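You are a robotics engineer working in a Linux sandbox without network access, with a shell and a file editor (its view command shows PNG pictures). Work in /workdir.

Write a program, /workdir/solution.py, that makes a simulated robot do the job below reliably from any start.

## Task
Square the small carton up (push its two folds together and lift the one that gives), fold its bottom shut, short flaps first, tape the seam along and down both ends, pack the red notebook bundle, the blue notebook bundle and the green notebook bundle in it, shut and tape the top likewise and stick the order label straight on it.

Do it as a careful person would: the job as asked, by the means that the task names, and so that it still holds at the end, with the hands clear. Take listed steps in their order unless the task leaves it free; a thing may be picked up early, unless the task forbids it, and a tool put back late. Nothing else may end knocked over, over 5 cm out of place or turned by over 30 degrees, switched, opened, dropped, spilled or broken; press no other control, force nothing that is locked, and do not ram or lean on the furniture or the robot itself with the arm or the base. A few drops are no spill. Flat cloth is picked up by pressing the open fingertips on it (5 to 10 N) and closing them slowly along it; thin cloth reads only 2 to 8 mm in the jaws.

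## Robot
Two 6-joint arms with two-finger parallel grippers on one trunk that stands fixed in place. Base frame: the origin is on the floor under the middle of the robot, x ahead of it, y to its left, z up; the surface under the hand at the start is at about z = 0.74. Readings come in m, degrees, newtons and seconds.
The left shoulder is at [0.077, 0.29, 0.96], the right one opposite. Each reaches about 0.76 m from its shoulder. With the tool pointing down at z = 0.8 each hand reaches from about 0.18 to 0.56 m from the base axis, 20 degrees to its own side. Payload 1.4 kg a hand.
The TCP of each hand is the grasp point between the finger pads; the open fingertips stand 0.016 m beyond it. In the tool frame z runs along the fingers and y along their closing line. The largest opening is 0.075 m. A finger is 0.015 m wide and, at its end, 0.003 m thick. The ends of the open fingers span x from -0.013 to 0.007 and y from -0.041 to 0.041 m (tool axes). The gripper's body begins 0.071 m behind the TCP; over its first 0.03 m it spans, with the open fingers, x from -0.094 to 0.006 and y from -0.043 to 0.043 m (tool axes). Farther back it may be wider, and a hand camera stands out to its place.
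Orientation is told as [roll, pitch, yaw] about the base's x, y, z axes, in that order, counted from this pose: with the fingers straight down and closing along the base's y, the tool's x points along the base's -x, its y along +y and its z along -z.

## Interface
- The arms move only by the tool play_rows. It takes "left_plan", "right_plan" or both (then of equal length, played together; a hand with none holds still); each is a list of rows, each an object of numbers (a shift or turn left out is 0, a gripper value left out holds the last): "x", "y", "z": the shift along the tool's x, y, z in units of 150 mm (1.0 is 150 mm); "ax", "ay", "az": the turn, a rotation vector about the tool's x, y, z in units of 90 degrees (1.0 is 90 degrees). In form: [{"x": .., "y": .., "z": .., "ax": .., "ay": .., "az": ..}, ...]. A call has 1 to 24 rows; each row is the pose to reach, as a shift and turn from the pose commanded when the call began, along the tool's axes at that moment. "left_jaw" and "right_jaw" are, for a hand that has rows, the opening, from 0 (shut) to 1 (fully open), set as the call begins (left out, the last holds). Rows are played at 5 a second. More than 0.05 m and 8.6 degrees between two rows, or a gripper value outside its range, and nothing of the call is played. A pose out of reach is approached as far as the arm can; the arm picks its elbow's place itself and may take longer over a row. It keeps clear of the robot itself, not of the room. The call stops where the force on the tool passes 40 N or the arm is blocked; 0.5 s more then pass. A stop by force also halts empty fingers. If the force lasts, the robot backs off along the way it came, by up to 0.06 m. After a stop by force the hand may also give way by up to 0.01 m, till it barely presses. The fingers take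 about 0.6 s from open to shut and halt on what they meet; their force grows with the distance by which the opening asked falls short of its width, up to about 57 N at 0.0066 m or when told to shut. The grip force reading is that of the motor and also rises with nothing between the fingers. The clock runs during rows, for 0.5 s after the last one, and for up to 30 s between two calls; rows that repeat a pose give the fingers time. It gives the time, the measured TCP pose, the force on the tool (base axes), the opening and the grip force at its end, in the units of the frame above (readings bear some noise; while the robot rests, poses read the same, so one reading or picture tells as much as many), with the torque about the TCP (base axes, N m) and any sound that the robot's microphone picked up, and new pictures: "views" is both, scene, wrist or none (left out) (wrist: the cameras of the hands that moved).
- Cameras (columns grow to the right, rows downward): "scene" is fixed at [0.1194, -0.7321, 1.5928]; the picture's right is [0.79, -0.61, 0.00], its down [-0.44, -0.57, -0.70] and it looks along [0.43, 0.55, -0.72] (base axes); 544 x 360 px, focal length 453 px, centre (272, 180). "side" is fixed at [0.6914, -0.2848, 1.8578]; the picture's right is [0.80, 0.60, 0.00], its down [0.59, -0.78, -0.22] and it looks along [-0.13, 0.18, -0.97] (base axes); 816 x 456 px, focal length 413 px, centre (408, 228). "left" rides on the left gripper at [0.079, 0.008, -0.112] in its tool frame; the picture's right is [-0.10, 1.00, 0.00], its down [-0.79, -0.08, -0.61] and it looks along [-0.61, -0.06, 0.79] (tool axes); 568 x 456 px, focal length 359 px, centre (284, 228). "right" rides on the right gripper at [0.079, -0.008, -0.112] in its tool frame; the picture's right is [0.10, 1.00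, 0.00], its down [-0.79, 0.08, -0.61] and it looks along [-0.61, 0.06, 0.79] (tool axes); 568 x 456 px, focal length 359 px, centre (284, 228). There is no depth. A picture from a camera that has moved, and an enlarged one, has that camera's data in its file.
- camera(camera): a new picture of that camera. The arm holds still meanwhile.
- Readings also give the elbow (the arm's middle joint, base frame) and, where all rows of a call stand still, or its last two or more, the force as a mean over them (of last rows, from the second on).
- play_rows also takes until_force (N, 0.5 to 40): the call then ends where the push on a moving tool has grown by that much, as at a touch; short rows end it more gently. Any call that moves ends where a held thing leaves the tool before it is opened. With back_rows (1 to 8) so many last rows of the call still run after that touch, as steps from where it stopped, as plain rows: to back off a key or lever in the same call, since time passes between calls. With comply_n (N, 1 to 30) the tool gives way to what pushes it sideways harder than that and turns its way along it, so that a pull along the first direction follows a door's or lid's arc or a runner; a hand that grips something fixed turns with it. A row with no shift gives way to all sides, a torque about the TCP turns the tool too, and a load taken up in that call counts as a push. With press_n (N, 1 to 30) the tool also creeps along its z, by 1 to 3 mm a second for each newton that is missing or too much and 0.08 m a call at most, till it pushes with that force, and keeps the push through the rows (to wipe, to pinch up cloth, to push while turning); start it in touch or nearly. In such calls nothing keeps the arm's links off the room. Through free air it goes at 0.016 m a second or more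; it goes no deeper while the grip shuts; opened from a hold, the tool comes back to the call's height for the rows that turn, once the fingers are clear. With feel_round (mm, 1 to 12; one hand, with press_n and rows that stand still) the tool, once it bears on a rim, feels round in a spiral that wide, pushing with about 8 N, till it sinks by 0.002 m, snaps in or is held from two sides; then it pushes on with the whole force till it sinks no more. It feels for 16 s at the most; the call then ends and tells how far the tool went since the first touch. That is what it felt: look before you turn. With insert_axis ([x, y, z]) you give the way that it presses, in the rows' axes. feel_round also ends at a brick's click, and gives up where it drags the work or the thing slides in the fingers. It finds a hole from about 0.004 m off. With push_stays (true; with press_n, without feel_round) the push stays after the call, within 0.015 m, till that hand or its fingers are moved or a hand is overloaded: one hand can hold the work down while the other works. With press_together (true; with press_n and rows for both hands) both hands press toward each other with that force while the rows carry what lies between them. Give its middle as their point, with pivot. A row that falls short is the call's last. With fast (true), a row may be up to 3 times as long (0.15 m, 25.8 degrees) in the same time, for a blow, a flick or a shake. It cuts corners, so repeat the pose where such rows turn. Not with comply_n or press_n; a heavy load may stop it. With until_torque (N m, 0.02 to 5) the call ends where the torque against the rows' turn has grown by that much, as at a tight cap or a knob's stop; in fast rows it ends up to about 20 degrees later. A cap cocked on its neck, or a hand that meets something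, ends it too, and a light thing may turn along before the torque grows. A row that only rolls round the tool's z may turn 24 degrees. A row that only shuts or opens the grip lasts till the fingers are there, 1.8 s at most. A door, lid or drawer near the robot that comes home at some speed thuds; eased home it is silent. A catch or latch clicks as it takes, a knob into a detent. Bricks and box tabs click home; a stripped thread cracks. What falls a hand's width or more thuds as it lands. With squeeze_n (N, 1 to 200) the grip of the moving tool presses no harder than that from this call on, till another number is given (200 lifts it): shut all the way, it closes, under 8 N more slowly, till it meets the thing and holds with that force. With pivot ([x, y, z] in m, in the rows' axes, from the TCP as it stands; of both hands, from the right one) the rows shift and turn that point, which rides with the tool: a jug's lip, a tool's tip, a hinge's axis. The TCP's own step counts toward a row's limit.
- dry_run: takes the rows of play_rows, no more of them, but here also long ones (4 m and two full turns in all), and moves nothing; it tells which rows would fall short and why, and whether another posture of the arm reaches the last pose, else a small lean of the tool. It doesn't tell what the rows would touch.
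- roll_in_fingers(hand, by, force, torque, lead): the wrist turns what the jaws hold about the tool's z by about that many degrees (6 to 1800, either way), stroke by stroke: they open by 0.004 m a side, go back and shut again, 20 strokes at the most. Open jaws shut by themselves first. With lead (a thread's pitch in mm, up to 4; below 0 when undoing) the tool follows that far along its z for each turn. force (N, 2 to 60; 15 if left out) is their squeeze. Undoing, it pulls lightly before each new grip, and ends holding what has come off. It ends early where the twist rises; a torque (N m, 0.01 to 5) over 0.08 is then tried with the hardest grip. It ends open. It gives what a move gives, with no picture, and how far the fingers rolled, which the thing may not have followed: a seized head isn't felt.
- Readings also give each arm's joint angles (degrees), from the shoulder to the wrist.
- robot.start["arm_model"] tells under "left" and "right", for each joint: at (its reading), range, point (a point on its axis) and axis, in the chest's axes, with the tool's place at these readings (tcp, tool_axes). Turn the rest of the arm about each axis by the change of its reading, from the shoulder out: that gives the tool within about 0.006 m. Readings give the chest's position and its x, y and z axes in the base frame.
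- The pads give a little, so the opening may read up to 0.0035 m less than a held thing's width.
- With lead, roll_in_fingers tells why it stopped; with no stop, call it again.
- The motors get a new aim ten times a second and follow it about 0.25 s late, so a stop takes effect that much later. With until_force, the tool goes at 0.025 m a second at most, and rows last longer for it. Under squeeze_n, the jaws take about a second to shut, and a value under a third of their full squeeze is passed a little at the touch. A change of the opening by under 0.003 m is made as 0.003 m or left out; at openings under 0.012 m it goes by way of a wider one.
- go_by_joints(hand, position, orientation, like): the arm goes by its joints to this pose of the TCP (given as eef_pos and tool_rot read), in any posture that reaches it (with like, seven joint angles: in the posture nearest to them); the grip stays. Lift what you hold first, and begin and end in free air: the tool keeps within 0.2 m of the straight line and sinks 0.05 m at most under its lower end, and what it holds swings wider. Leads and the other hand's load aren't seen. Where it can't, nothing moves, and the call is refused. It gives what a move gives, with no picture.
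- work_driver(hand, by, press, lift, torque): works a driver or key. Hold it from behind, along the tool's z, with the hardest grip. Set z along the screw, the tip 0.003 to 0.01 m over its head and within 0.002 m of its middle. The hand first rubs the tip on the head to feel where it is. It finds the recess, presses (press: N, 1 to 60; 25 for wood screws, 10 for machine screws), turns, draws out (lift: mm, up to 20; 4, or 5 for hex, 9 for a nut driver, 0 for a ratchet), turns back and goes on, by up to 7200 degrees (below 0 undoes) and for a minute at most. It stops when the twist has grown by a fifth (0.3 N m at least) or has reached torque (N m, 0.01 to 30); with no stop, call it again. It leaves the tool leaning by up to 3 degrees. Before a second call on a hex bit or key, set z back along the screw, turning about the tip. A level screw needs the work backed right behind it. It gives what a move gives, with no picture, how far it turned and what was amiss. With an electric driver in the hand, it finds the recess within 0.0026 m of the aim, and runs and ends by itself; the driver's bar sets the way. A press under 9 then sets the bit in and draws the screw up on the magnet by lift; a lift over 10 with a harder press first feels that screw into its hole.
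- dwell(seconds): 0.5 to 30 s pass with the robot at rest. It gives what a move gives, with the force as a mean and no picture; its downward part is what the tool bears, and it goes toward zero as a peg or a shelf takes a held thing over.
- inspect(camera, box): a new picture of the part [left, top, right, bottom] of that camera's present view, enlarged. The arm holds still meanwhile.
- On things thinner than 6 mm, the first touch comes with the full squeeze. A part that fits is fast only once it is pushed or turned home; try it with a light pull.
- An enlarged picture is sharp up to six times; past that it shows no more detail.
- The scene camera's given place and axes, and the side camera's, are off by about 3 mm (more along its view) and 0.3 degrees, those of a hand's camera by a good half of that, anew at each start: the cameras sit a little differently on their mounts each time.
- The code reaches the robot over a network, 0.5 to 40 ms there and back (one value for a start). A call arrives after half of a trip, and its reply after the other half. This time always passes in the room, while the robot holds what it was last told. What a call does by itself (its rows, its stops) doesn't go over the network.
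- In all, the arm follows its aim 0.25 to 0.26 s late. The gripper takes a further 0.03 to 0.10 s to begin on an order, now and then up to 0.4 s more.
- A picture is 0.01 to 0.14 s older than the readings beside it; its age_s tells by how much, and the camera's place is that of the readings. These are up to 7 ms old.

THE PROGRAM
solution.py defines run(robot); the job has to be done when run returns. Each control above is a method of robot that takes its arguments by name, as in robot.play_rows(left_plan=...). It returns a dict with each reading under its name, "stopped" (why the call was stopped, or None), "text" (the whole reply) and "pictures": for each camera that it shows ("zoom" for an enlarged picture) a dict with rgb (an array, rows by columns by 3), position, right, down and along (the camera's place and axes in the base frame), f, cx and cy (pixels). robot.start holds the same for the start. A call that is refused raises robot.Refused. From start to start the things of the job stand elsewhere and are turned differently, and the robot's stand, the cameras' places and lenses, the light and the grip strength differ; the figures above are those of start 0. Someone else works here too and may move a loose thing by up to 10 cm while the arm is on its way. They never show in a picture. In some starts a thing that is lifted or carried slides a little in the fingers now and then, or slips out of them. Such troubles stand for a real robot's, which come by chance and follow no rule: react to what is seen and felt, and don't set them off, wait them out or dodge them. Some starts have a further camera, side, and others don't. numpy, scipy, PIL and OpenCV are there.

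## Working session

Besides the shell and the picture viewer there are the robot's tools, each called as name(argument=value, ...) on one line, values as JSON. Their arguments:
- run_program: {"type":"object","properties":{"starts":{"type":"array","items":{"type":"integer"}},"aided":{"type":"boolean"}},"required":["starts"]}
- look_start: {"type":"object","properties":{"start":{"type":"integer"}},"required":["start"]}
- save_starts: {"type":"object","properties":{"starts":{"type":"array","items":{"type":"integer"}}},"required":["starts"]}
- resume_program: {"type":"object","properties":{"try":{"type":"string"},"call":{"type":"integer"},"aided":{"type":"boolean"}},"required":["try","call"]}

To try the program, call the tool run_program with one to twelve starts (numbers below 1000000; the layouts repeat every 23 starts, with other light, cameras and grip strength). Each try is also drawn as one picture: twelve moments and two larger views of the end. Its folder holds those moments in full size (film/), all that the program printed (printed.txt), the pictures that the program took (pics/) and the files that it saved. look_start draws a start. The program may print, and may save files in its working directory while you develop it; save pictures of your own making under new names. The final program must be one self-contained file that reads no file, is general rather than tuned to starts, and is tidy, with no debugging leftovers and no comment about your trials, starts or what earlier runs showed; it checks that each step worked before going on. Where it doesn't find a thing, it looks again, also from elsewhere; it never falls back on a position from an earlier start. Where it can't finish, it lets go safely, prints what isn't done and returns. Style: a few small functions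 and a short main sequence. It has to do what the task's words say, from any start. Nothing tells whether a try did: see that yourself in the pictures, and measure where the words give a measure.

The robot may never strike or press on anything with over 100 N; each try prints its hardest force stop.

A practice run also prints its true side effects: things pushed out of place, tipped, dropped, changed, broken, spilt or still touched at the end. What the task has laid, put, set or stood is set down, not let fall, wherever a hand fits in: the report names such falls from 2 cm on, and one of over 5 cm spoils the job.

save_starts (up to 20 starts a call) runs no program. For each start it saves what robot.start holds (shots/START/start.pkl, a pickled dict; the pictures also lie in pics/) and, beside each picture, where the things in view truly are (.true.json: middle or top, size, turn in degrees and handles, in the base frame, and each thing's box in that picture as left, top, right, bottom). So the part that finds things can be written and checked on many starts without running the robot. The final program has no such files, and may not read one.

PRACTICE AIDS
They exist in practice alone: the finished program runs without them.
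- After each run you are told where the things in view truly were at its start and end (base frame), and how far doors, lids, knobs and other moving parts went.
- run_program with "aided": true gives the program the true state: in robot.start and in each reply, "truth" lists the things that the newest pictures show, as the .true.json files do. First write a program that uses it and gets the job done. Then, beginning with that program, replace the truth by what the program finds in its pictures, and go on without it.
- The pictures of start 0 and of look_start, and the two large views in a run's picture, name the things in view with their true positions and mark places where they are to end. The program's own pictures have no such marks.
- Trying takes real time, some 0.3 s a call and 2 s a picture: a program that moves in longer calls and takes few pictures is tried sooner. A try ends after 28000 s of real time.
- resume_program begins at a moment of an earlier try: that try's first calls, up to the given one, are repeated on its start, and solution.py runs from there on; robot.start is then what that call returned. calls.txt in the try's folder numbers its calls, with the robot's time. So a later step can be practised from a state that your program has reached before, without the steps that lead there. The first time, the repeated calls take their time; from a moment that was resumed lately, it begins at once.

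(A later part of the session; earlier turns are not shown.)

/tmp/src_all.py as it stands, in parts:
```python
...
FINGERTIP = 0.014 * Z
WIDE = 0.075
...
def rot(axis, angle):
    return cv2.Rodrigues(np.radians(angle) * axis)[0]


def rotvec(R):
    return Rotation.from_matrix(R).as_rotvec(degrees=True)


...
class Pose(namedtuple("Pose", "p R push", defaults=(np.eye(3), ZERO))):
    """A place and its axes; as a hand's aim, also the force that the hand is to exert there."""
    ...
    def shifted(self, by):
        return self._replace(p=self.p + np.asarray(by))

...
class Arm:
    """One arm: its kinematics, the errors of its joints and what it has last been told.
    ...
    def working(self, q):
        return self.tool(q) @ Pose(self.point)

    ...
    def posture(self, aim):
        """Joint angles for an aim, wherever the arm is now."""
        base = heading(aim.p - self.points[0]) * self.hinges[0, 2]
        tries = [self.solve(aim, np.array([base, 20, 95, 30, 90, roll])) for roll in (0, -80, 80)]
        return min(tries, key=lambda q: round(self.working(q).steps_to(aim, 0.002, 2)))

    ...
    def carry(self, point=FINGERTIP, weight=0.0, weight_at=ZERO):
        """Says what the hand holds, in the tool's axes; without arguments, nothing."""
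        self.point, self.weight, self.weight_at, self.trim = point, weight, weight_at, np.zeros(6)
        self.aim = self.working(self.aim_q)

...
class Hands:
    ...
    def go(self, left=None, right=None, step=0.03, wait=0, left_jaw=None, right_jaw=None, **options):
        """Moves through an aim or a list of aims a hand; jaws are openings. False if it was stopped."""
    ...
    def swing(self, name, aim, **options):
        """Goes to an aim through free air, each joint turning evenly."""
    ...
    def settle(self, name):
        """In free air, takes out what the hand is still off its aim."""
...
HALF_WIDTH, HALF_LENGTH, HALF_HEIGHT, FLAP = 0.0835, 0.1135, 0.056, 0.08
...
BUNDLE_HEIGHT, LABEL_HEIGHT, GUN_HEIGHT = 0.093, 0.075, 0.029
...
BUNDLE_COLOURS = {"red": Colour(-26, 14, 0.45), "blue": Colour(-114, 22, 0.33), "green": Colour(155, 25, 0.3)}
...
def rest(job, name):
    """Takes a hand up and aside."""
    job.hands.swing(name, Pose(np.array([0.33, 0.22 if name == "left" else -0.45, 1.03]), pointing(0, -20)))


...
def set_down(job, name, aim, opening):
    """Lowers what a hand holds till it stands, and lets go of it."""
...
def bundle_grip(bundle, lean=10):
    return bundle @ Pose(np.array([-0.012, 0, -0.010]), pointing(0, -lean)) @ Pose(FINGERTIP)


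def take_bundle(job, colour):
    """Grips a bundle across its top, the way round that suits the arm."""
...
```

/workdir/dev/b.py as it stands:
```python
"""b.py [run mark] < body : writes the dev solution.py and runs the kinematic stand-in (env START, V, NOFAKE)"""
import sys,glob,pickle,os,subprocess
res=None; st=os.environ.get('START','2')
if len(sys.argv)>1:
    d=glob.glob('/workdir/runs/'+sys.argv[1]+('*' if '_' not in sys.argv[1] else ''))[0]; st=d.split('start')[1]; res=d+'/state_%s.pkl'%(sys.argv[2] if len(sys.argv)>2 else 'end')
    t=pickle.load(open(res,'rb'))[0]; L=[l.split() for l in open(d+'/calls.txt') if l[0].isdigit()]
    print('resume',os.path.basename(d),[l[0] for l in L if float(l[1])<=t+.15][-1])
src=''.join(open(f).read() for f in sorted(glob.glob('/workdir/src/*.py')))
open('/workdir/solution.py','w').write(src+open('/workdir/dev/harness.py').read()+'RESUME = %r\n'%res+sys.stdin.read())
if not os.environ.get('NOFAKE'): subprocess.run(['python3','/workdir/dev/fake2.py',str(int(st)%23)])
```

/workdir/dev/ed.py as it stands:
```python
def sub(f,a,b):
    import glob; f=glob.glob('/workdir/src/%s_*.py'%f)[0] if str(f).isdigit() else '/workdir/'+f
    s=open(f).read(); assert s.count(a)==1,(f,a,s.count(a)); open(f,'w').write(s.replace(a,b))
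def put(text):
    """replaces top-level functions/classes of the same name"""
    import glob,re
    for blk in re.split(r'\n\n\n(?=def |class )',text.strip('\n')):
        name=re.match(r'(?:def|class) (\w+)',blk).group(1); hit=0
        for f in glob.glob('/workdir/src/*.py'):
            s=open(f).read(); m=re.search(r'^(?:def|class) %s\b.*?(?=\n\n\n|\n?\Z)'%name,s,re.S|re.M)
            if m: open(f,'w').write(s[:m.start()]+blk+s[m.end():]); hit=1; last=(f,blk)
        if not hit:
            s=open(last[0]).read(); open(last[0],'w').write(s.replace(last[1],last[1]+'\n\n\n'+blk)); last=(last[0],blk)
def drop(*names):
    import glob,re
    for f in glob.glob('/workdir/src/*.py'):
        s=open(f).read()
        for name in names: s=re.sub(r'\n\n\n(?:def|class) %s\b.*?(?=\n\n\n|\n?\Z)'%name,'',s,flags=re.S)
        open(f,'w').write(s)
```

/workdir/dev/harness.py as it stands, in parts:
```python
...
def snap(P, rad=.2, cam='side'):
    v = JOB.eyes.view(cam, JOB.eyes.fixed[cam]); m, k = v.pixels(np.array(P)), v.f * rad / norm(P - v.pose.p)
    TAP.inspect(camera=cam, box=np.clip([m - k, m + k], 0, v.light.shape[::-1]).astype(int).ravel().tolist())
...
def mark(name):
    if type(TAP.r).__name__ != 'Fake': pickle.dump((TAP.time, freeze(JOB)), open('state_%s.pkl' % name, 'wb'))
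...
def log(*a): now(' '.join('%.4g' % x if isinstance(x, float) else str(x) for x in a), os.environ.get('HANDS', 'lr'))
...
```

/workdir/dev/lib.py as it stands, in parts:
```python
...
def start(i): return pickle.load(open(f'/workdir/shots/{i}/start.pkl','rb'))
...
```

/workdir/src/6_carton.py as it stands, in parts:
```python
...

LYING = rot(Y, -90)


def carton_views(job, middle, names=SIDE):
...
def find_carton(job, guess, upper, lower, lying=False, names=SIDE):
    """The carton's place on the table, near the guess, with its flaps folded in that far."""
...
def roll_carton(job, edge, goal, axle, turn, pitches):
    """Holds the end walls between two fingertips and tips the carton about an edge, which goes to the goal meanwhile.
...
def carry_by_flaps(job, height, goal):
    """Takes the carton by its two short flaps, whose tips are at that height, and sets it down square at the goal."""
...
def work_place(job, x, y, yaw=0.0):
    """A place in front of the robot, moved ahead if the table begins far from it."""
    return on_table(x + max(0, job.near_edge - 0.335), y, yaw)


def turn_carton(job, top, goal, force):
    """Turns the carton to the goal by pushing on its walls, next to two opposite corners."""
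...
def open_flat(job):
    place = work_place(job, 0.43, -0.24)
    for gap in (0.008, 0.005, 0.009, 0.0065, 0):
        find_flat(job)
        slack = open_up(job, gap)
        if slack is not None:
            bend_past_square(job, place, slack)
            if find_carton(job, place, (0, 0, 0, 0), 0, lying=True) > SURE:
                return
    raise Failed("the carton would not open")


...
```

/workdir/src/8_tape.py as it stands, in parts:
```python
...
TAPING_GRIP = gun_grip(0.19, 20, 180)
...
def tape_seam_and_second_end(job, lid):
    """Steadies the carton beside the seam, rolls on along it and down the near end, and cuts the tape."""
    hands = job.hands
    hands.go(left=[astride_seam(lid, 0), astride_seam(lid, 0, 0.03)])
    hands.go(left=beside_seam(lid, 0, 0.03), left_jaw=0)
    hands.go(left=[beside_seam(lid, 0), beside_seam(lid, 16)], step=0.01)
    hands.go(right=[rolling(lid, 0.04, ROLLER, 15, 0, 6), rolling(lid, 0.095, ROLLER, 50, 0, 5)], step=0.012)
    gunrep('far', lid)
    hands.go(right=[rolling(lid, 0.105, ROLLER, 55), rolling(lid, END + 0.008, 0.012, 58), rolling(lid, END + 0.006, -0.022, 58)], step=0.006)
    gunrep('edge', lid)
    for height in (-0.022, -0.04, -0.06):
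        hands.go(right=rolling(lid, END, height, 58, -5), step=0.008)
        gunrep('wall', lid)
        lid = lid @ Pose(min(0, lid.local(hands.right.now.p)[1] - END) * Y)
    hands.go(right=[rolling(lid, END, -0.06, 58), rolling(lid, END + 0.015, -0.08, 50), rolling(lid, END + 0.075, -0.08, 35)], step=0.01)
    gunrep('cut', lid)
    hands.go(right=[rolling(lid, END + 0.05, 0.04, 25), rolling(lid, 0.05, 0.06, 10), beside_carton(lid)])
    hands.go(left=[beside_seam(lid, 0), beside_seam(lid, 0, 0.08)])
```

View /tmp/m.png

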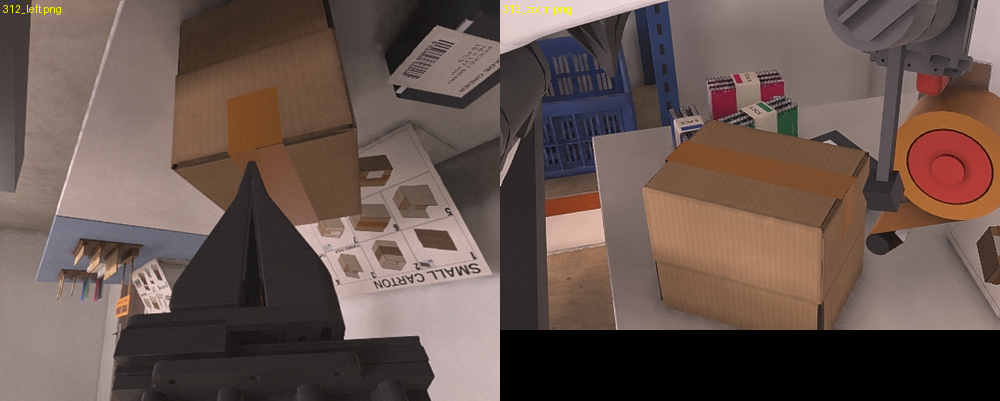

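```bash
cd /workdir && python3 - <<'EOF'
import sys; sys.path.insert(0,'/workdir/dev')
from lib import *
import lib
s=lib.start(2)
L=Arm('left',s)
for x,y in ((.35,.04),(.35,-.06),(.38,.04),(.38,0),(.38,-.06),(.38,-.1),(.43,.04),(.43,-.06)):
    out=[]
    for top in (1.045,1.0,.96,.92,.88,.84):
        aim=bundle_grip(Pose(np.array([x,y,top]))); w=L.working(L.posture(aim)); out.append(str(rotvec(w.R@aim.R.T)[:2].round().astype(int)))
    print(x,y,*out)
EOF
```

```text
0.35 0.04 [-2 -2] [0 0] [0 0] [0 0] [0 0] [0 0]
0.35 -0.06 [-8 -6] [-3 -2] [0 0] [0 0] [0 0] [0 0]
0.38 0.04 [-3 -3] [0 0] [0 0] [0 0] [0 0] [0 0]
0.38 0 [-5 -5] [0 0] [0 0] [0 0] [0 0] [0 0]
0.38 -0.06 [-9 -8] [-5 -4] [-1 -1] [0 0] [0 0] [0 0]
0.38 -0.1 [-13 -10] [-9 -7] [-5 -4] [-2 -1] [0 0] [0 0]
0.43 0.04 [-5 -6] [-1 -1] [0 0] [0 0] [0 0] [0 0]
0.43 -0.06 [-12 -11] [-8 -8] [-5 -5] [-2 -2] [0 0] [0 0]
```

```bash
cd /workdir && cat >> src/8_tape.py <<'EOF'


def lay_gun_down(job):
    hands, aim = job.hands, job.gun @ TAPING_GRIP
    hands.right.carry(FINGERTIP, hands.right.weight, hands.right.weight_at)
    hands.swing("right", aim.shifted(0.18 * Z))
    set_down(job, "right", aim, WIDE)
EOF
cat > src/9_pack.py <<'EOF'


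# ---------------------------------------------------------------- packing

def stand_upright(job):
    """Tips the carton toward the robot, twice."""
    place = work_place(job, 0.44, -0.2)
    roll_carton(job, job.carton @ Pose(-HALF_WIDTH * X), place @ Pose((HALF_HEIGHT + FLAP) * X), np.array([0.126, 0, 0.144]), -90, (0, -55))
    find_carton(job, place, SHUT, 0, lying=True)
    place = work_place(job, 0.40, -0.16)
    roll_carton(job, job.carton @ Pose(-HALF_HEIGHT * X), place @ Pose(HALF_WIDTH * X), np.array([0.093, 0, 0.097]), -90, (0, -55))
    find_carton(job, place, OPEN, 90)


def pack(job, colour, slot):
    """Stands a bundle across the carton, that far from its middle."""
    hands = job.hands

    def inside(along, lift):
        return bundle_grip(job.carton @ Pose(np.array([0, along, BUNDLE_HEIGHT + 0.008 + lift])))

    take_bundle(job, colour)
    hands.go(left=hands.left.aim.shifted(0.22 * Z))
    hands.swing("left", inside(0.03, 0.215))
    hands.settle("left")
    log('over')
    hands.go(left=[inside(0.03, 0.14), inside(slot, 0.11)], step=0.015)
    hands.settle("left")
    set_down(job, "left", inside(slot, 0), 0.052)
    log('in')
    hands.go(left=inside(0.03, 0.17))
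    del job.bundles[colour]
EOF
python3 - <<'EOF'
import sys; sys.path.insert(0,'/workdir/dev')
from ed import *
sub(6,"LYING = rot(Y, -90)\n","LYING = rot(Y, -90)\nOPEN, SPRUNG, SHUT = (0, 0, 0, 0), (52, 90, 52, 90), (90, 90, 90, 90)\n")
sub(8,"END + 0.075, -0.08, 35","END + 0.095, -0.08, 35")
EOF
sed -i 's/place, (0, 0, 0, 0)/place, OPEN/' src/6_carton.py
cat > /tmp/body.py <<'EOF'
def body(job):
    lay_gun_down(job); find_carton(job,job.carton,SHUT,0)
    place=work_place(job,.37,-.16); turn_carton(job,.192,place,.5); find_carton(job,place,SHUT,0); mark('back')
    stand_upright(job); mark('upright')
    place=work_place(job,.385,-.06); carry_by_flaps(job,.195,place); find_carton(job,place,OPEN,90); rest(job,'right'); mark('topack')
    for colour,slot in zip(BUNDLE_COLOURS,(-.055,0,.055)): pack(job,colour,slot); snap(job.carton.p+.1*Z,.18)
    find_carton(job,place,OPEN,90)
EOF
python3 dev/b.py 064 < /tmp/body.py
```

```text
fake 5 t=150 FAILED the left hand cannot reach [ 0.38 -0.07  0.96] ['pack', 'go', 'orders']
    relaxed right turn_carton 7.17 [1065] [-21.   6.  94.  88.  58. -33.]
    relaxed left pack 11.7 [1279] [52. 60. 24. 78. 98. 51.]
    relaxed left pack>set_down 12.7 [794] [52. 59. 24. 78. 98. 51.]
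resume 064_start5 267
```

```bash
cd /workdir && sed -i 's/.385,-.06/.37,-.035/' /tmp/body.py && python3 dev/b.py 064 < /tmp/body.py
```

```text
fake 5 t=201
    relaxed right turn_carton 7.17 [1065] [-21.   6.  94.  88.  58. -33.]
    relaxed left pack 11.7 [1275] [14. 38. 41. 82. 95. 35.]
    relaxed left pack>set_down 7.31 [794] [51. 56. 29. 82. 98. 51.]
resume 064_start5 267
```

```bash
cd /workdir && wc -l src/*.py dev/*.py && cat /tmp/body.py && cat src/1_core.py
```

```text
   332 src/1_core.py
    52 src/2_shapes.py
   207 src/3_vision.py
   159 src/4_find.py
   115 src/5_stage.py
   230 src/6_carton.py
    77 src/7_shut.py
    80 src/8_tape.py
    32 src/9_pack.py
    10 dev/b.py
   228 dev/base.py
    40 dev/cal.py
    29 dev/cal2.py
    19 dev/ed.py
    42 dev/fake.py
    82 dev/fake2.py
    78 dev/harness.py
    23 dev/lib.py
    22 dev/long.py
    18 dev/long2.py
    18 dev/mk.py
    31 dev/off.py
    20 dev/reb.py
    12 dev/short.py
    26 dev/sq.py
     8 dev/stage.py
    26 dev/stubs.py
    15 dev/tapehead.py
    15 dev/turn.py
  2046 total
def body(job):
    lay_gun_down(job); find_carton(job,job.carton,SHUT,0)
    place=work_place(job,.37,-.16); turn_carton(job,.192,place,.5); find_carton(job,place,SHUT,0); mark('back')
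    stand_upright(job); mark('upright')
    place=work_place(job,.37,-.035); carry_by_flaps(job,.195,place); find_carton(job,place,OPEN,90); rest(job,'right'); mark('topack')
    for colour,slot in zip(BUNDLE_COLOURS,(-.055,0,.055)): pack(job,colour,slot); snap(job.carton.p+.1*Z,.18)
    find_carton(job,place,OPEN,90)
"""Makes up a small carton, packs three notebook bundles in it, tapes it shut and labels it.

Lengths are in metres, angles in degrees and forces in newtons.
"""
from collections import namedtuple
from itertools import product

import cv2
import numpy as np
from scipy import ndimage
from scipy.optimize import least_squares
from scipy.spatial.transform import Rotation

X, Y, Z = np.eye(3)
ZERO = np.zeros(3)
SIDE = {"left": 1, "right": -1}
TABLE = 0.74
FINGERTIP = 0.014 * Z
WIDE = 0.075


class Failed(Exception):
    """A step did not work."""


# ---------------------------------------------------------------- geometry

def sin(angle):
    return np.sin(np.radians(angle))


def cos(angle):
    return np.cos(np.radians(angle))


def norm(v):
    return np.linalg.norm(v, axis=-1)


def unit(v):
    return np.asarray(v, float) / norm(v)


def heading(v):
    return np.degrees(np.arctan2(v[1], v[0]))


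def wrap(angle, period=360):
    return (angle + period / 2) % period - period / 2


def rot(axis, angle):
    return cv2.Rodrigues(np.radians(angle) * axis)[0]


def rotvec(R):
    return Rotation.from_matrix(R).as_rotvec(degrees=True)


def axes(z, x):
    """Axes with the given z, and x as near to the given one as can be."""
    y = unit(np.cross(z, x))
    return np.column_stack([np.cross(y, unit(z)), y, unit(z)])


def pointing(roll=0.0, pitch=0.0, yaw=0.0):
    """The axes of a tool that is turned from straight down about x, then y, then z."""
    return rot(Z, yaw) @ rot(Y, pitch) @ rot(X, roll) @ np.diag([-1.0, 1.0, -1.0])


class Pose(namedtuple("Pose", "p R push", defaults=(np.eye(3), ZERO))):
    """A place and its axes; as a hand's aim, also the force that the hand is to exert there."""

    def __matmul__(self, other):
        return Pose(self.at(other.p), self.R @ other.R, self.R @ other.push)

    def at(self, points):
        return self.p + np.asarray(points) @ self.R.T

    def local(self, points):
        return (np.asarray(points) - self.p) @ self.R

    def inverse(self):
        return Pose(self.local(ZERO), self.R.T)

    def shifted(self, by):
        return self._replace(p=self.p + np.asarray(by))

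    def pushing(self, force):
        return self._replace(push=np.asarray(force, float))

    def toward(self, other, t):
        return Pose(self.p + t * (other.p - self.p), self.R @ rot(rotvec(self.R.T @ other.R), t),
                    self.push + t * (other.push - self.push))

    def steps_to(self, other, length, angle):
        return max(norm(other.p - self.p) / length, norm(rotvec(self.R.T @ other.R)) / angle)

    @property
    def yaw(self):
        return heading(self.R[:, 0])


def on_table(x, y, yaw, height=0.0):
    return Pose(np.array([x, y, TABLE + height]), rot(Z, yaw))


def block(*spans):
    """The corners of a block that spans these x, y and z."""
    return np.array(list(product(*spans)), float)


def outline(corners):
    """The corners of a piece, and points on the lines between them."""
    return (corners[:, None] + 2 * corners).reshape(-1, 3) / 3


def outside(points, corners):
    """How far points lie outside a block (below zero inside it)."""
    over = np.maximum(corners.min(0) - points, points - corners.max(0))
    return norm(np.maximum(over, 0)) + np.minimum(over.max(-1), 0)


# ---------------------------------------------------------------- arms

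class Arm:
    """One arm: its kinematics, the errors of its joints and what it has last been told.

    Aims are those of its working point: the fingertip, or a point of the thing that it holds.
    """
    STIFFNESS = np.radians([50, 70, 70, 12, 9, 9])
    FRICTION_LAG = np.array([0.35, 0.55, 0.52, 0.65, 0.47, 0.37])
    PLAY = np.array([0.08, 0.08, 0.08, 0.2, 0.3, 0.3])
    JOINTS = [0, 1, 3, 4, 5, 6]
    STRAIGHT_ELBOW = 21
    USUAL = np.array([21, 36, 99, 45, 90, 21])

    def __init__(self, name, start):
        model, chest = start["arm_model"][name], np.array(start["chest position"])
        self.name = name
        self.rest, self.limits, points, hinges = (np.array(model[key], float)[self.JOINTS]
                                                  for key in ("at", "range", "point", "axis"))
        self.limits[2, 0] = self.STRAIGHT_ELBOW
        self.points, self.hinges = points + chest, hinges / norm(hinges)[:, None]
        self.rest_tool = Pose(model["tcp"] + chest, axes(model["tool_axes"][2], model["tool_axes"][0]))
        self.error, self.shift, self.camera_shift, self.lag = np.zeros(6), ZERO, ZERO, np.zeros(6)
        self.point, self.weight, self.weight_at, self.aim = FINGERTIP, 0.0, ZERO, self.rest_tool
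        self.read(start)
        self.rebase()

    def chain(self, q):
        """The tool's pose, and each joint's point and axis, at these joint angles."""
        link, points, hinges = Pose(self.shift), [], []
        for point, hinge, angle in zip(self.points, self.hinges, q - self.rest):
            points.append(link.at(point))
            hinges.append(link.R @ hinge)
            turn = link.R @ rot(hinge, angle)
            link = Pose(points[-1] - turn @ point, turn)
        return link @ self.rest_tool, np.array(points), np.array(hinges)

    def tool(self, q):
        return self.chain(q)[0]

    def working(self, q):
        return self.tool(q) @ Pose(self.point)

    def solve(self, aim, q, point=None, margin=3.0):
        """Joint angles near q that reach the aim; at a joint's limit its place counts before its axes."""
        low, high = self.limits.T + self.error + [[margin], [-margin]]
        weight = 0.2
        for _ in range(50):
            if np.any((q <= low) | (q >= high)):
                weight = 0.03
            tool, points, hinges = self.chain(q)
            place = tool.at(self.point if point is None else point)
            miss = np.r_[aim.p - place, weight * np.radians(rotvec(aim.R @ tool.R.T))]
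            jacobian = np.vstack([np.cross(hinges, place - points).T, weight * hinges.T])
            for _ in range(3):
                step = np.degrees(np.linalg.solve(jacobian.T @ jacobian + 3e-4 * np.eye(6), jacobian.T @ miss))
                jacobian[:, ((q <= low) & (step < 0)) | ((q >= high) & (step > 0))] = 0
            if abs(step).max() < 0.02:
                break
            q = np.clip(q + step * min(1, 12 / abs(step).max()), low, high)
        return q

    def posture(self, aim):
        """Joint angles for an aim, wherever the arm is now."""
        base = heading(aim.p - self.points[0]) * self.hinges[0, 2]
        tries = [self.solve(aim, np.array([base, 20, 95, 30, 90, roll])) for roll in (0, -80, 80)]
        return min(tries, key=lambda q: round(self.working(q).steps_to(aim, 0.002, 2)))

    def strain(self, aim):
        """How far an aim is out of reach, in millimetres or degrees."""
        return self.working(self.posture(aim)).steps_to(aim, 0.001, 1)

    def read(self, reply):
        self.reading = Pose(np.array(reply[self.name + "_eef_pos"]), pointing(*reply[self.name + "_tool_rot"]))
        self.motors = np.array(reply[self.name + "_joint angles"])[self.JOINTS]
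        self.q = self.motors + self.error + self.flex(self.motors, self.aim.push)
        self.width = reply[self.name + "_width"]
        self.force = np.array(reply[self.name + "_force"])

    def rebase(self):
        """After a stop, the robot counts rows from about where the hand is."""
        self.told, self.aim_q, self.aim = self.reading.shifted(self.shift), self.q, self.now
        self.told_q, self.trim, self.adrift = self.motors, np.zeros(6), True

    def anchor(self):
        """After a move through free air, what the hand is off its aim shows where rows truly count from."""
        self.told, self.adrift = self.tool(self.q) @ self.tool(self.aim_q).inverse() @ self.told, False

    def correct(self, error, miss, camera_shift):
        """Takes on the errors of the joints, of the tool's place over the table and of the camera's mount."""
        self.q, self.aim_q = self.q + error - self.error, self.aim_q + error - self.error
        self.shift = miss + self.tool(self.USUAL).p - self.tool(self.USUAL + error + self.flex(self.USUAL, ZERO)).p
        self.error, self.camera_shift = error, camera_shift
        self.told, self.aim = self.tool(self.told_q), self.working(self.aim_q)

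    @property
    def now(self):
        return self.working(self.q)

    def carry(self, point=FINGERTIP, weight=0.0, weight_at=ZERO):
        """Says what the hand holds, in the tool's axes; without arguments, nothing."""
        self.point, self.weight, self.weight_at, self.trim = point, weight, weight_at, np.zeros(6)
        self.aim = self.working(self.aim_q)

    def lead(self, q, push, own_weight=0.0):
        """How far ahead of q the soft joints have to be told, to bear their load and to push."""
        tool, points, hinges = self.chain(q)
        loads = ((self.point, push), (self.weight_at, self.weight * Z), ((-0.03, 0, -0.1), own_weight * Z))
        return sum(np.cross(hinges, tool.at(at) - points) @ force for at, force in loads) / self.STIFFNESS

    def flex(self, q, push):
        """How far the gears give beyond what the motors read, by bending and by their play."""
        lead = self.lead(q, push, own_weight=7.0)
        return -0.05 * lead - self.PLAY * np.tanh(3 * lead * self.STIFFNESS)

    def orders(self, aims):
        """For each aim: itself, its joint angles, the lag by friction and the joint angles to ask for."""
        q, lag = self.aim_q, self.lag
        for aim in aims:
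            before, q = q, self.solve(aim, q)
            if self.working(q).steps_to(aim, 0.008, 45) > 1:
                raise Failed(f"the {self.name} hand cannot reach {aim.p.round(2)}")
            lag = np.clip(lag + 4 * (q - before), -self.FRICTION_LAG, self.FRICTION_LAG)
            asked = q - self.error - self.flex(q, aim.push) + lag + self.trim + self.lead(q, aim.push)
            yield aim, q, lag, np.clip(asked, self.limits[:, 0] + 1.5, self.limits[:, 1] - 1.5)

    def row(self, asked):
        change = self.told.inverse() @ self.tool(asked)
        values = np.r_[change.p / 0.15, rotvec(change.R) / 90]
        return dict(zip(("x", "y", "z", "ax", "ay", "az"), values.tolist()))


class Hands:
    """Moves the two arms."""

    def __init__(self, robot):
        self.robot = robot
        self.left, self.right = Arm("left", robot.start), Arm("right", robot.start)
        self.heard = ""

    def __getitem__(self, name):
        return getattr(self, name)

    def go(self, left=None, right=None, step=0.03, wait=0, left_jaw=None, right_jaw=None, **options):
        """Moves through an aim or a list of aims a hand; jaws are openings. False if it was stopped."""
        ways = {arm: [arm.aim] + ([way] if isinstance(way, Pose) else list(way))
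                for arm, way in ((self.left, left), (self.right, right)) if way is not None}
        aims = {arm: [] for arm in ways}
        for k in range(1, min(map(len, ways.values()))):
            count = int(max(max(way[k - 1].steps_to(way[k], step, 7), norm(way[k].push - way[k - 1].push) / 2.5)
                            for way in ways.values()) * 0.999) + 1
            for arm, way in ways.items():
                aims[arm] += [way[k - 1].toward(way[k], (i + 1) / count) for i in range(count)]
        jaws = {"left_jaw": left_jaw, "right_jaw": right_jaw}
        options.update({key: float(width / WIDE) for key, width in jaws.items() if width is not None})
        orders = self.subdivide({arm: list(arm.orders(way + way[-1:] * wait)) for arm, way in aims.items()})
        return all(self.play({arm: rows[first:first + 24] for arm, rows in orders.items()}, options)
                   for first in range(0, min(map(len, orders.values())), 24))

    @staticmethod
    def subdivide(orders):
        """Puts in more rows where the step between two is longer than the robot takes."""
        rows, last = {arm: [] for arm in orders}, {arm: arm.told_q for arm in orders}
        for together in zip(*orders.values()):
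            count = int(max(arm.tool(last[arm]).steps_to(arm.tool(order[3]), 0.044, 7.7)
                            for arm, order in zip(orders, together))) + 1
            for arm, order in zip(orders, together):
                rows[arm] += [(*order[:3], q) for q in np.linspace(last[arm], order[3], count + 1)[1:]]
                last[arm] = order[3]
        return rows

    def play(self, orders, options):
        plans = {arm.name + "_plan": [arm.row(order[3]) for order in rows] for arm, rows in orders.items()}
        reply = self.robot.play_rows(**plans, **options)
        self.heard += reply.get("heard") or ""
        for arm, rows in orders.items():
            arm.aim, arm.aim_q, arm.lag, arm.told_q = rows[-1]
            arm.told = arm.tool(arm.told_q)
        cut_short = reply["stopped"] or "out of reach" in reply["text"]
        for arm in (self.left, self.right):
            arm.read(reply)
            if cut_short:
                arm.rebase()
        return not cut_short

    def both(self, pairs, **options):
        return self.go(*zip(*pairs), **options)

    def swing(self, name, aim, **options):
        """Goes to an aim through free air, each joint turning evenly."""
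        arm = self[name]
        goal = arm.posture(aim)
        way = np.linspace(arm.aim_q, goal, int(abs(goal - arm.aim_q).max() / 5) + 2)[1:]
        arm.trim = np.zeros(6)
        if self.go(**{name: [arm.working(q) for q in way]}, **{"step": 0.04, **options}) and arm.adrift and len(way) > 2:
            arm.anchor()

    def grip(self, name, width, **options):
        """Sets the jaws where the hand is, and tells the opening that they come to."""
        self.go(**{name: self[name].aim, name + "_jaw": width}, wait=3, **options)
        return self[name].width

    def settle(self, name):
        """In free air, takes out what the hand is still off its aim."""
        arm = self[name]
        for _ in range(3):
            if arm.now.steps_to(arm.working(arm.aim_q), 0.0015, 1.0) > 1:
                arm.trim = arm.trim + np.clip(0.8 * (arm.aim_q - arm.q), -3, 3)
                self.go(**{name: arm.aim})
```

```bash
cd /workdir && cat src/2_shapes.py src/3_vision.py
```

```text
# ---------------------------------------------------------------- shapes

FLAT_CARTON = [block((-0.1335, 0.1335), (-0.028, 0.188), (0, 0.0035)), block((-0.056, 0.056), (-0.1915, 0.1915), (0.002, 0.007)),
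               block((-0.1335, 0.1335), (-0.188, 0.028), (0.006, 0.012)), block((-0.130, 0.130), (-0.188, 0.188), (0.003, 0.009))]
HALF_WIDTH, HALF_LENGTH, HALF_HEIGHT, FLAP = 0.0835, 0.1135, 0.056, 0.08
ROBOT_STAND = block((-0.06, 0.18), (-0.42, 0.42), (0.82, 0.893))
BUNDLE_HEIGHT, LABEL_HEIGHT, GUN_HEIGHT = 0.093, 0.075, 0.029
BUNDLE = block((-0.0635, 0.0635), (-0.022, 0.022), (-BUNDLE_HEIGHT, 0))
LABEL = block((-0.057, 0.057), (-0.038, 0.038), (0,))
FEEDER = block((-0.057, 0.086), (-0.06, 0.06), (-0.075, 0))
GUN_HANDLE = block((-0.29, -0.163), (0.0335, 0.0535), (-0.016, 0.016))
GUN_HUB, GUN_MIDDLE, GUN_ROLLER = np.array([(-0.103, 0.063, 0), (-0.125, 0.05, 0), (0.003, 0.009, 0)])
GUN_ROLL = GUN_HUB + [(0.054 * cos(a), 0.054 * sin(a), z) for a in range(0, 360, 20) for z in (-0.024, 0.024)]
GUN_NOSE = block((-0.06, 0.013), (-0.013, 0.035), (-0.029, 0.029))


def carton_plates(skew, upper, lower):
    """Walls and flaps about the carton's middle: x across it, y along the seam.

    upper: how far the front, left, back and right flaps are folded in; lower: those beneath.
    """
    posts = np.array([(a * HALF_WIDTH * cos(skew), b * HALF_LENGTH + a * HALF_WIDTH * sin(skew), 0)
                      for a, b in ((-1, -1), (-1, 1), (1, 1), (1, -1), (-1, -1))])
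    plates = []
    for k, angle in enumerate(upper):
        edge = posts[k:k + 2]
        along = unit(edge[1] - edge[0])
        plates.append(np.vstack([edge + HALF_HEIGHT * Z, edge - HALF_HEIGHT * Z]))
        for up, fold in ((Z, angle), (-Z, lower)):
            hinge = edge + np.outer([0.005, -0.005], along) + up * (HALF_HEIGHT - 0.004 * (k % 2))
            plates.append(np.vstack([hinge, hinge + FLAP * (cos(fold) * up + sin(fold) * np.cross(along, Z))]))
    return plates


def hand_parts(width):
    """The fingers, body and camera of a hand as convex pieces, in the tool's axes."""
    finger = np.vstack([block((-0.005, 0.005), (0, 0.003), (0.016,)), block((-0.02,), (0, 0.007), (-0.006,)),
                        block((-0.094, 0.007), (-0.002, 0.023), (-0.055, -0.071))]) + width / 2 * Y
    return [finger, finger * [1, -1, 1], block((-0.094, 0.006), (-0.046, 0.046), (-0.065, -0.105)),
            block((-0.076, -0.012), (-0.032, 0.032), (-0.105, -0.16)),
            block((0, 0.07), (-0.012, 0.012), (-0.118, -0.132)), block((0.066, 0.107), (-0.024, 0.024), (-0.103, -0.145))]


def arm_parts(arm, q, width):
    """The hand and the links of an arm as convex pieces, from the fingers to the shoulder."""
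    tool, joints, hinges = arm.chain(q)
    links = [Pose(joints[k], axes(joints[k + 1] - joints[k], hinges[k])).at(
        block((-half, half), (-half, half), (-half, norm(joints[k + 1] - joints[k]) + half)))
        for k, half in ((4, 0.036), (3, 0.036), (2, 0.046), (1, 0.046))]
    return [tool.at(part) for part in hand_parts(width)] + links


# ---------------------------------------------------------------- vision

Colour = namedtuple("Colour", "hue spread strength")
CARD, TAPE, GUN = Colour(55, 22, 0.15), Colour(55, 22, 0.47), Colour(32, 41, 0.42)
BUNDLE_COLOURS = {"red": Colour(-26, 14, 0.45), "blue": Colour(-114, 22, 0.33), "green": Colour(155, 25, 0.3)}


class View:
    """A picture: its camera, its lightness and tint, and where the robot is not in the way."""

    def __init__(self, picture, pose):
        self.pose, self.f, self.centre = pose, picture["f"], np.array([picture["cx"], picture["cy"]]) - 0.5
        logs = np.log(cv2.GaussianBlur(np.float32(picture["rgb"]), (0, 0), 0.9) + 4)
        self.light = logs.mean(2)
        self.tint = logs[..., 0] - logs[..., 1] + 1j * (logs[..., 1] - logs[..., 2])
        self.clear = np.ones(self.light.shape, bool)

    def pixels(self, points):
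        local = self.pose.local(points)
        return self.centre + self.f * local[..., :2] / np.maximum(local[..., 2:], 0.01)

    def rays(self, pixels):
        """Directions of pixels, in the camera's axes."""
        return np.c_[(pixels - self.centre) / self.f, np.ones(len(pixels))]

    def ground(self, pixels, height):
        """Where the rays of pixels come to that height over the table."""
        rays = self.rays(pixels) @ self.pose.R.T
        return self.pose.p + rays * (TABLE + height - self.pose.p[2]) / np.minimum(rays[:, 2:], -0.01)

    def sample(self, image, points):
        """An image's values at points in the room; not a number where they cannot be seen."""
        where = np.moveaxis(self.pixels(points)[..., ::-1], -1, 0)
        return ndimage.map_coordinates(np.where(self.clear, image, np.nan), where, order=1, cval=np.nan)

    def covered(self, parts):
        mask = np.zeros(self.light.shape, np.uint8)
        for part in parts:
            cv2.fillConvexPoly(mask, cv2.convexHull(np.int32(16 * self.pixels(part))), 1, shift=4)
        return mask

    def shows(self, colour):
        return (abs(self.tint) > colour.strength) & (abs(wrap(np.angle(self.tint, True) - colour.hue)) < colour.spread)

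    def cast(self):
        """The tint that light grey things have in this camera."""
        tints, cast = self.tint[(self.light > np.median(self.light)) & (self.light < 5.42)], 0.11 + 0.06j
        for spread in (0.16, 0.1, 0.05):
            cast = tints[abs(tints - cast) < spread].mean()
        return cast


class Eyes:
    """Takes views with the cameras."""

    def __init__(self, robot, hands):
        self.robot, self.hands = robot, hands
        self.fixed = {name: picture for name, picture in robot.start["pictures"].items() if name not in SIDE}
        self.turn = {name: np.eye(3) for name in self.fixed}
        self.cast = {name: View(picture, None).cast() for name, picture in robot.start["pictures"].items()}

    def view(self, name, picture):
        pose = Pose(np.array(picture["position"]), axes(picture["along"], picture["right"]))
        view = View(picture, pose)
        view.camera = name
        view.tint -= self.cast[name]
        if name in self.fixed:
            view.mount = pose
        else:
            arm = self.hands[name]
            view.mount = arm.reading.inverse() @ pose
            view.q = arm.q - arm.error
        self.place(view)
        parts = [part for arm in (self.hands.left, self.hands.right)
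                 for part in arm_parts(arm, arm.q, arm.width)[:4 if arm.name == name else None]]
        ahead = [part for part in parts if view.pose.local(part)[:, 2].max() > 0.02]
        view.clear = cv2.dilate(view.covered(ahead), np.ones((19, 19))) == 0
        return view

    def place(self, view):
        """Works out where a view's camera truly was."""
        if view.camera in self.fixed:
            view.pose = Pose(view.mount.p, self.turn[view.camera] @ view.mount.R)
        else:
            arm = self.hands[view.camera]
            view.pose = arm.tool(view.q + arm.error) @ view.mount.shifted(arm.camera_shift)

    def take(self, name):
        return self.view(name, self.robot.camera(camera=name)["pictures"][name])

    def enlarged(self, target, radius):
        """What the fixed cameras see round a point."""
        views = []
        for name, picture in self.fixed.items():
            whole = self.view(name, picture)
            middle, half = whole.pixels(target), whole.f * radius / norm(target - whole.pose.p)
            box = np.clip([middle - half, middle + half], 0, whole.light.shape[::-1]).astype(int)
            if (box[1] - box[0]).min() > max(half, 20):
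                views.append(self.view(name, self.robot.inspect(camera=name, box=box.ravel().tolist())["pictures"]["zoom"]))
        return views

    def look(self, name, place, target, roll=0):
        """Takes a hand's camera to a place, turned to a target, and gives its view."""
        self.hands.swing(name, watching(self.hands[name], place, target, roll), **{name + "_jaw": 0})
        return self.take(name)


def watching(arm, place, target, roll=0):
    """The aim at which the camera, at about that place, sees the target clear of the fingers."""
    line = unit(np.subtract(target, place))
    R = rot(line, roll) @ axes(line, arm.points[0] - target - 0.5 * Z) @ rot(Y, 24)
    return Pose(place + R @ [-0.079, 0, 0.126], R)


def climb(score, guesses, steps):
    """The best of the guesses, improved by ever smaller steps, and its score."""
    guesses, moves = np.array(guesses, float), np.diag(steps)[np.nonzero(steps)]
    moves = np.vstack([0 * moves[:1], moves, -moves])
    best, size = guesses[np.argmax(score(guesses))], 1.0
    while size > 0.03:
        scores = score(best + size * moves)
        best = best + size * moves[np.argmax(scores)]
        size /= 1 if np.argmax(scores) else 2
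    return best, scores.max()


def fit_shape(views, masks, shape, guesses, steps):
    """The values with which the pieces shape(*values) cover the masks best, and how well they do (0 to 1)."""
    votes = [np.float32((2.0 * mask - 1) * view.clear) for view, mask in zip(views, masks)]

    def agreement(values):
        parts = shape(*values)
        return sum(vote[view.covered(parts).view(bool)].sum() for view, vote in zip(views, votes))

    best = climb(lambda guesses: np.array([agreement(values) for values in guesses]), guesses, steps)[0]
    shared = either = 0
    for view, mask in zip(views, masks):
        inside = view.covered(shape(*best))
        near = cv2.dilate(inside, np.ones((41, 41)))
        shared += np.sum(view.clear & mask & (inside > 0))
        either += np.sum(view.clear & (mask & (near > 0) | (inside > 0)))
    return best, shared / (either + 100)


def across_rim(corners, widths):
    """Pairs of points inside and outside the rim of a level rectangle."""
    middle, half = corners.mean(0), np.ptp(corners, axis=0) / 2
    return np.array([[middle + half * (out + t * np.cross(Z, out)) + side * width * out for side in (-1, 1)]
                     for out in (X, Y, -X, -Y) for t in np.linspace(-0.8, 0.8, 6) for width in widths])


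def contrast(view, image, pairs, places, height):
    """At each place (x, y, yaw), how well the first of each pair of points outshines the second (-1 to 1)."""
    flat = np.multiply.outer(np.exp(1j * np.radians(places[:, 2])), pairs @ [1, 1j, 0]) + (places @ [1, 1j, 0])[:, None, None]
    values = view.sample(image, np.stack([flat.real, flat.imag, np.full(flat.shape, TABLE + height)], -1))
    return np.nan_to_num(np.tanh(3 * (values[..., 0] - values[..., 1]))).mean(1)


def blobs(view, mask, height):
    """The middles of a mask's patches, if they lie at that height and within reach."""
    stats, middles = cv2.connectedComponentsWithStats(np.uint8(ndimage.binary_erosion(mask & view.clear)))[2:]
    places = view.ground(middles[1:][stats[1:, 4] > 12], height)
    return places[(norm(places[:, :2]) < 1.05) & (places[:, 0] > 0.2), :2]


def card_outline(view):
    """Rays to where the largest piece of card in a view meets the bare table."""
    pieces = ndimage.label(ndimage.binary_closing(view.shows(CARD) & ~view.shows(TAPE), iterations=3))[0]
    card = pieces == 1 + np.argmax(np.bincount(pieces.ravel(), minlength=2)[1:])
    if card.sum() < 2000:
        return np.zeros((0, 3))
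    table = (abs(view.tint) < 0.11) & (view.light > np.median(view.light[card]) - 0.25)
    other = ndimage.binary_opening(~card & ~table, iterations=3) | ~view.clear
    edge = card & ~ndimage.binary_erosion(card) & ndimage.binary_dilation(table, iterations=4)
    edge &= ~ndimage.binary_dilation(other, iterations=7, border_value=1)
    return view.rays(np.argwhere(edge)[::5, ::-1])


def calibrate(eyes, views, flat):
    """Finds the errors of the joints and cameras by which all views of the flat carton agree."""
    outlines = [card_outline(view) for view in views]
    spread = np.r_[0.1, 0.1, 30, np.tile([1.2, 0.7, 0.7, 2.2, 2.2, 2.5] + [0.004] * 3 + [0.0015] * 3, 2), [0.3] * 3 * len(eyes.fixed)]

    def misses(scaled):
        values = scaled * spread
        for arm, own in zip((eyes.hands.left, eyes.hands.right), values[3:27].reshape(2, 12)):
            arm.correct(own[:6], own[6:9], own[9:])
        eyes.turn = {name: rot(turn, 1) for name, turn in zip(eyes.fixed, values[27:].reshape(-1, 3))}
        found = []
        for view, rays in zip(views, outlines):
            eyes.place(view)
            camera = on_table(*flat + values[:3]).inverse() @ view.pose
            rays = rays @ camera.R.T
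            off = [(abs(camera.p + rays * (z - camera.p[2]) / rays[:, 2:] - plate.mean(0)) - np.ptp(plate, axis=0) / 2)[:, :2].max(1)
                   for plate in FLAT_CARTON for z in plate[:2, 2]]
            found.append(np.min(off, 0) * 900 * abs(rays[:, 2]) / norm(rays))
        return np.concatenate(found)

    scaled = np.zeros(len(spread))
    for softness in (12, 4, 1.5):
        def residuals(scaled):
            miss = misses(scaled)
            return np.r_[0.2 * miss / (1 + (miss / softness) ** 2) ** 0.4, scaled]
        scaled = least_squares(residuals, scaled, max_nfev=12).x
    return flat + (scaled * spread)[:3], np.median(abs(misses(scaled)))
```

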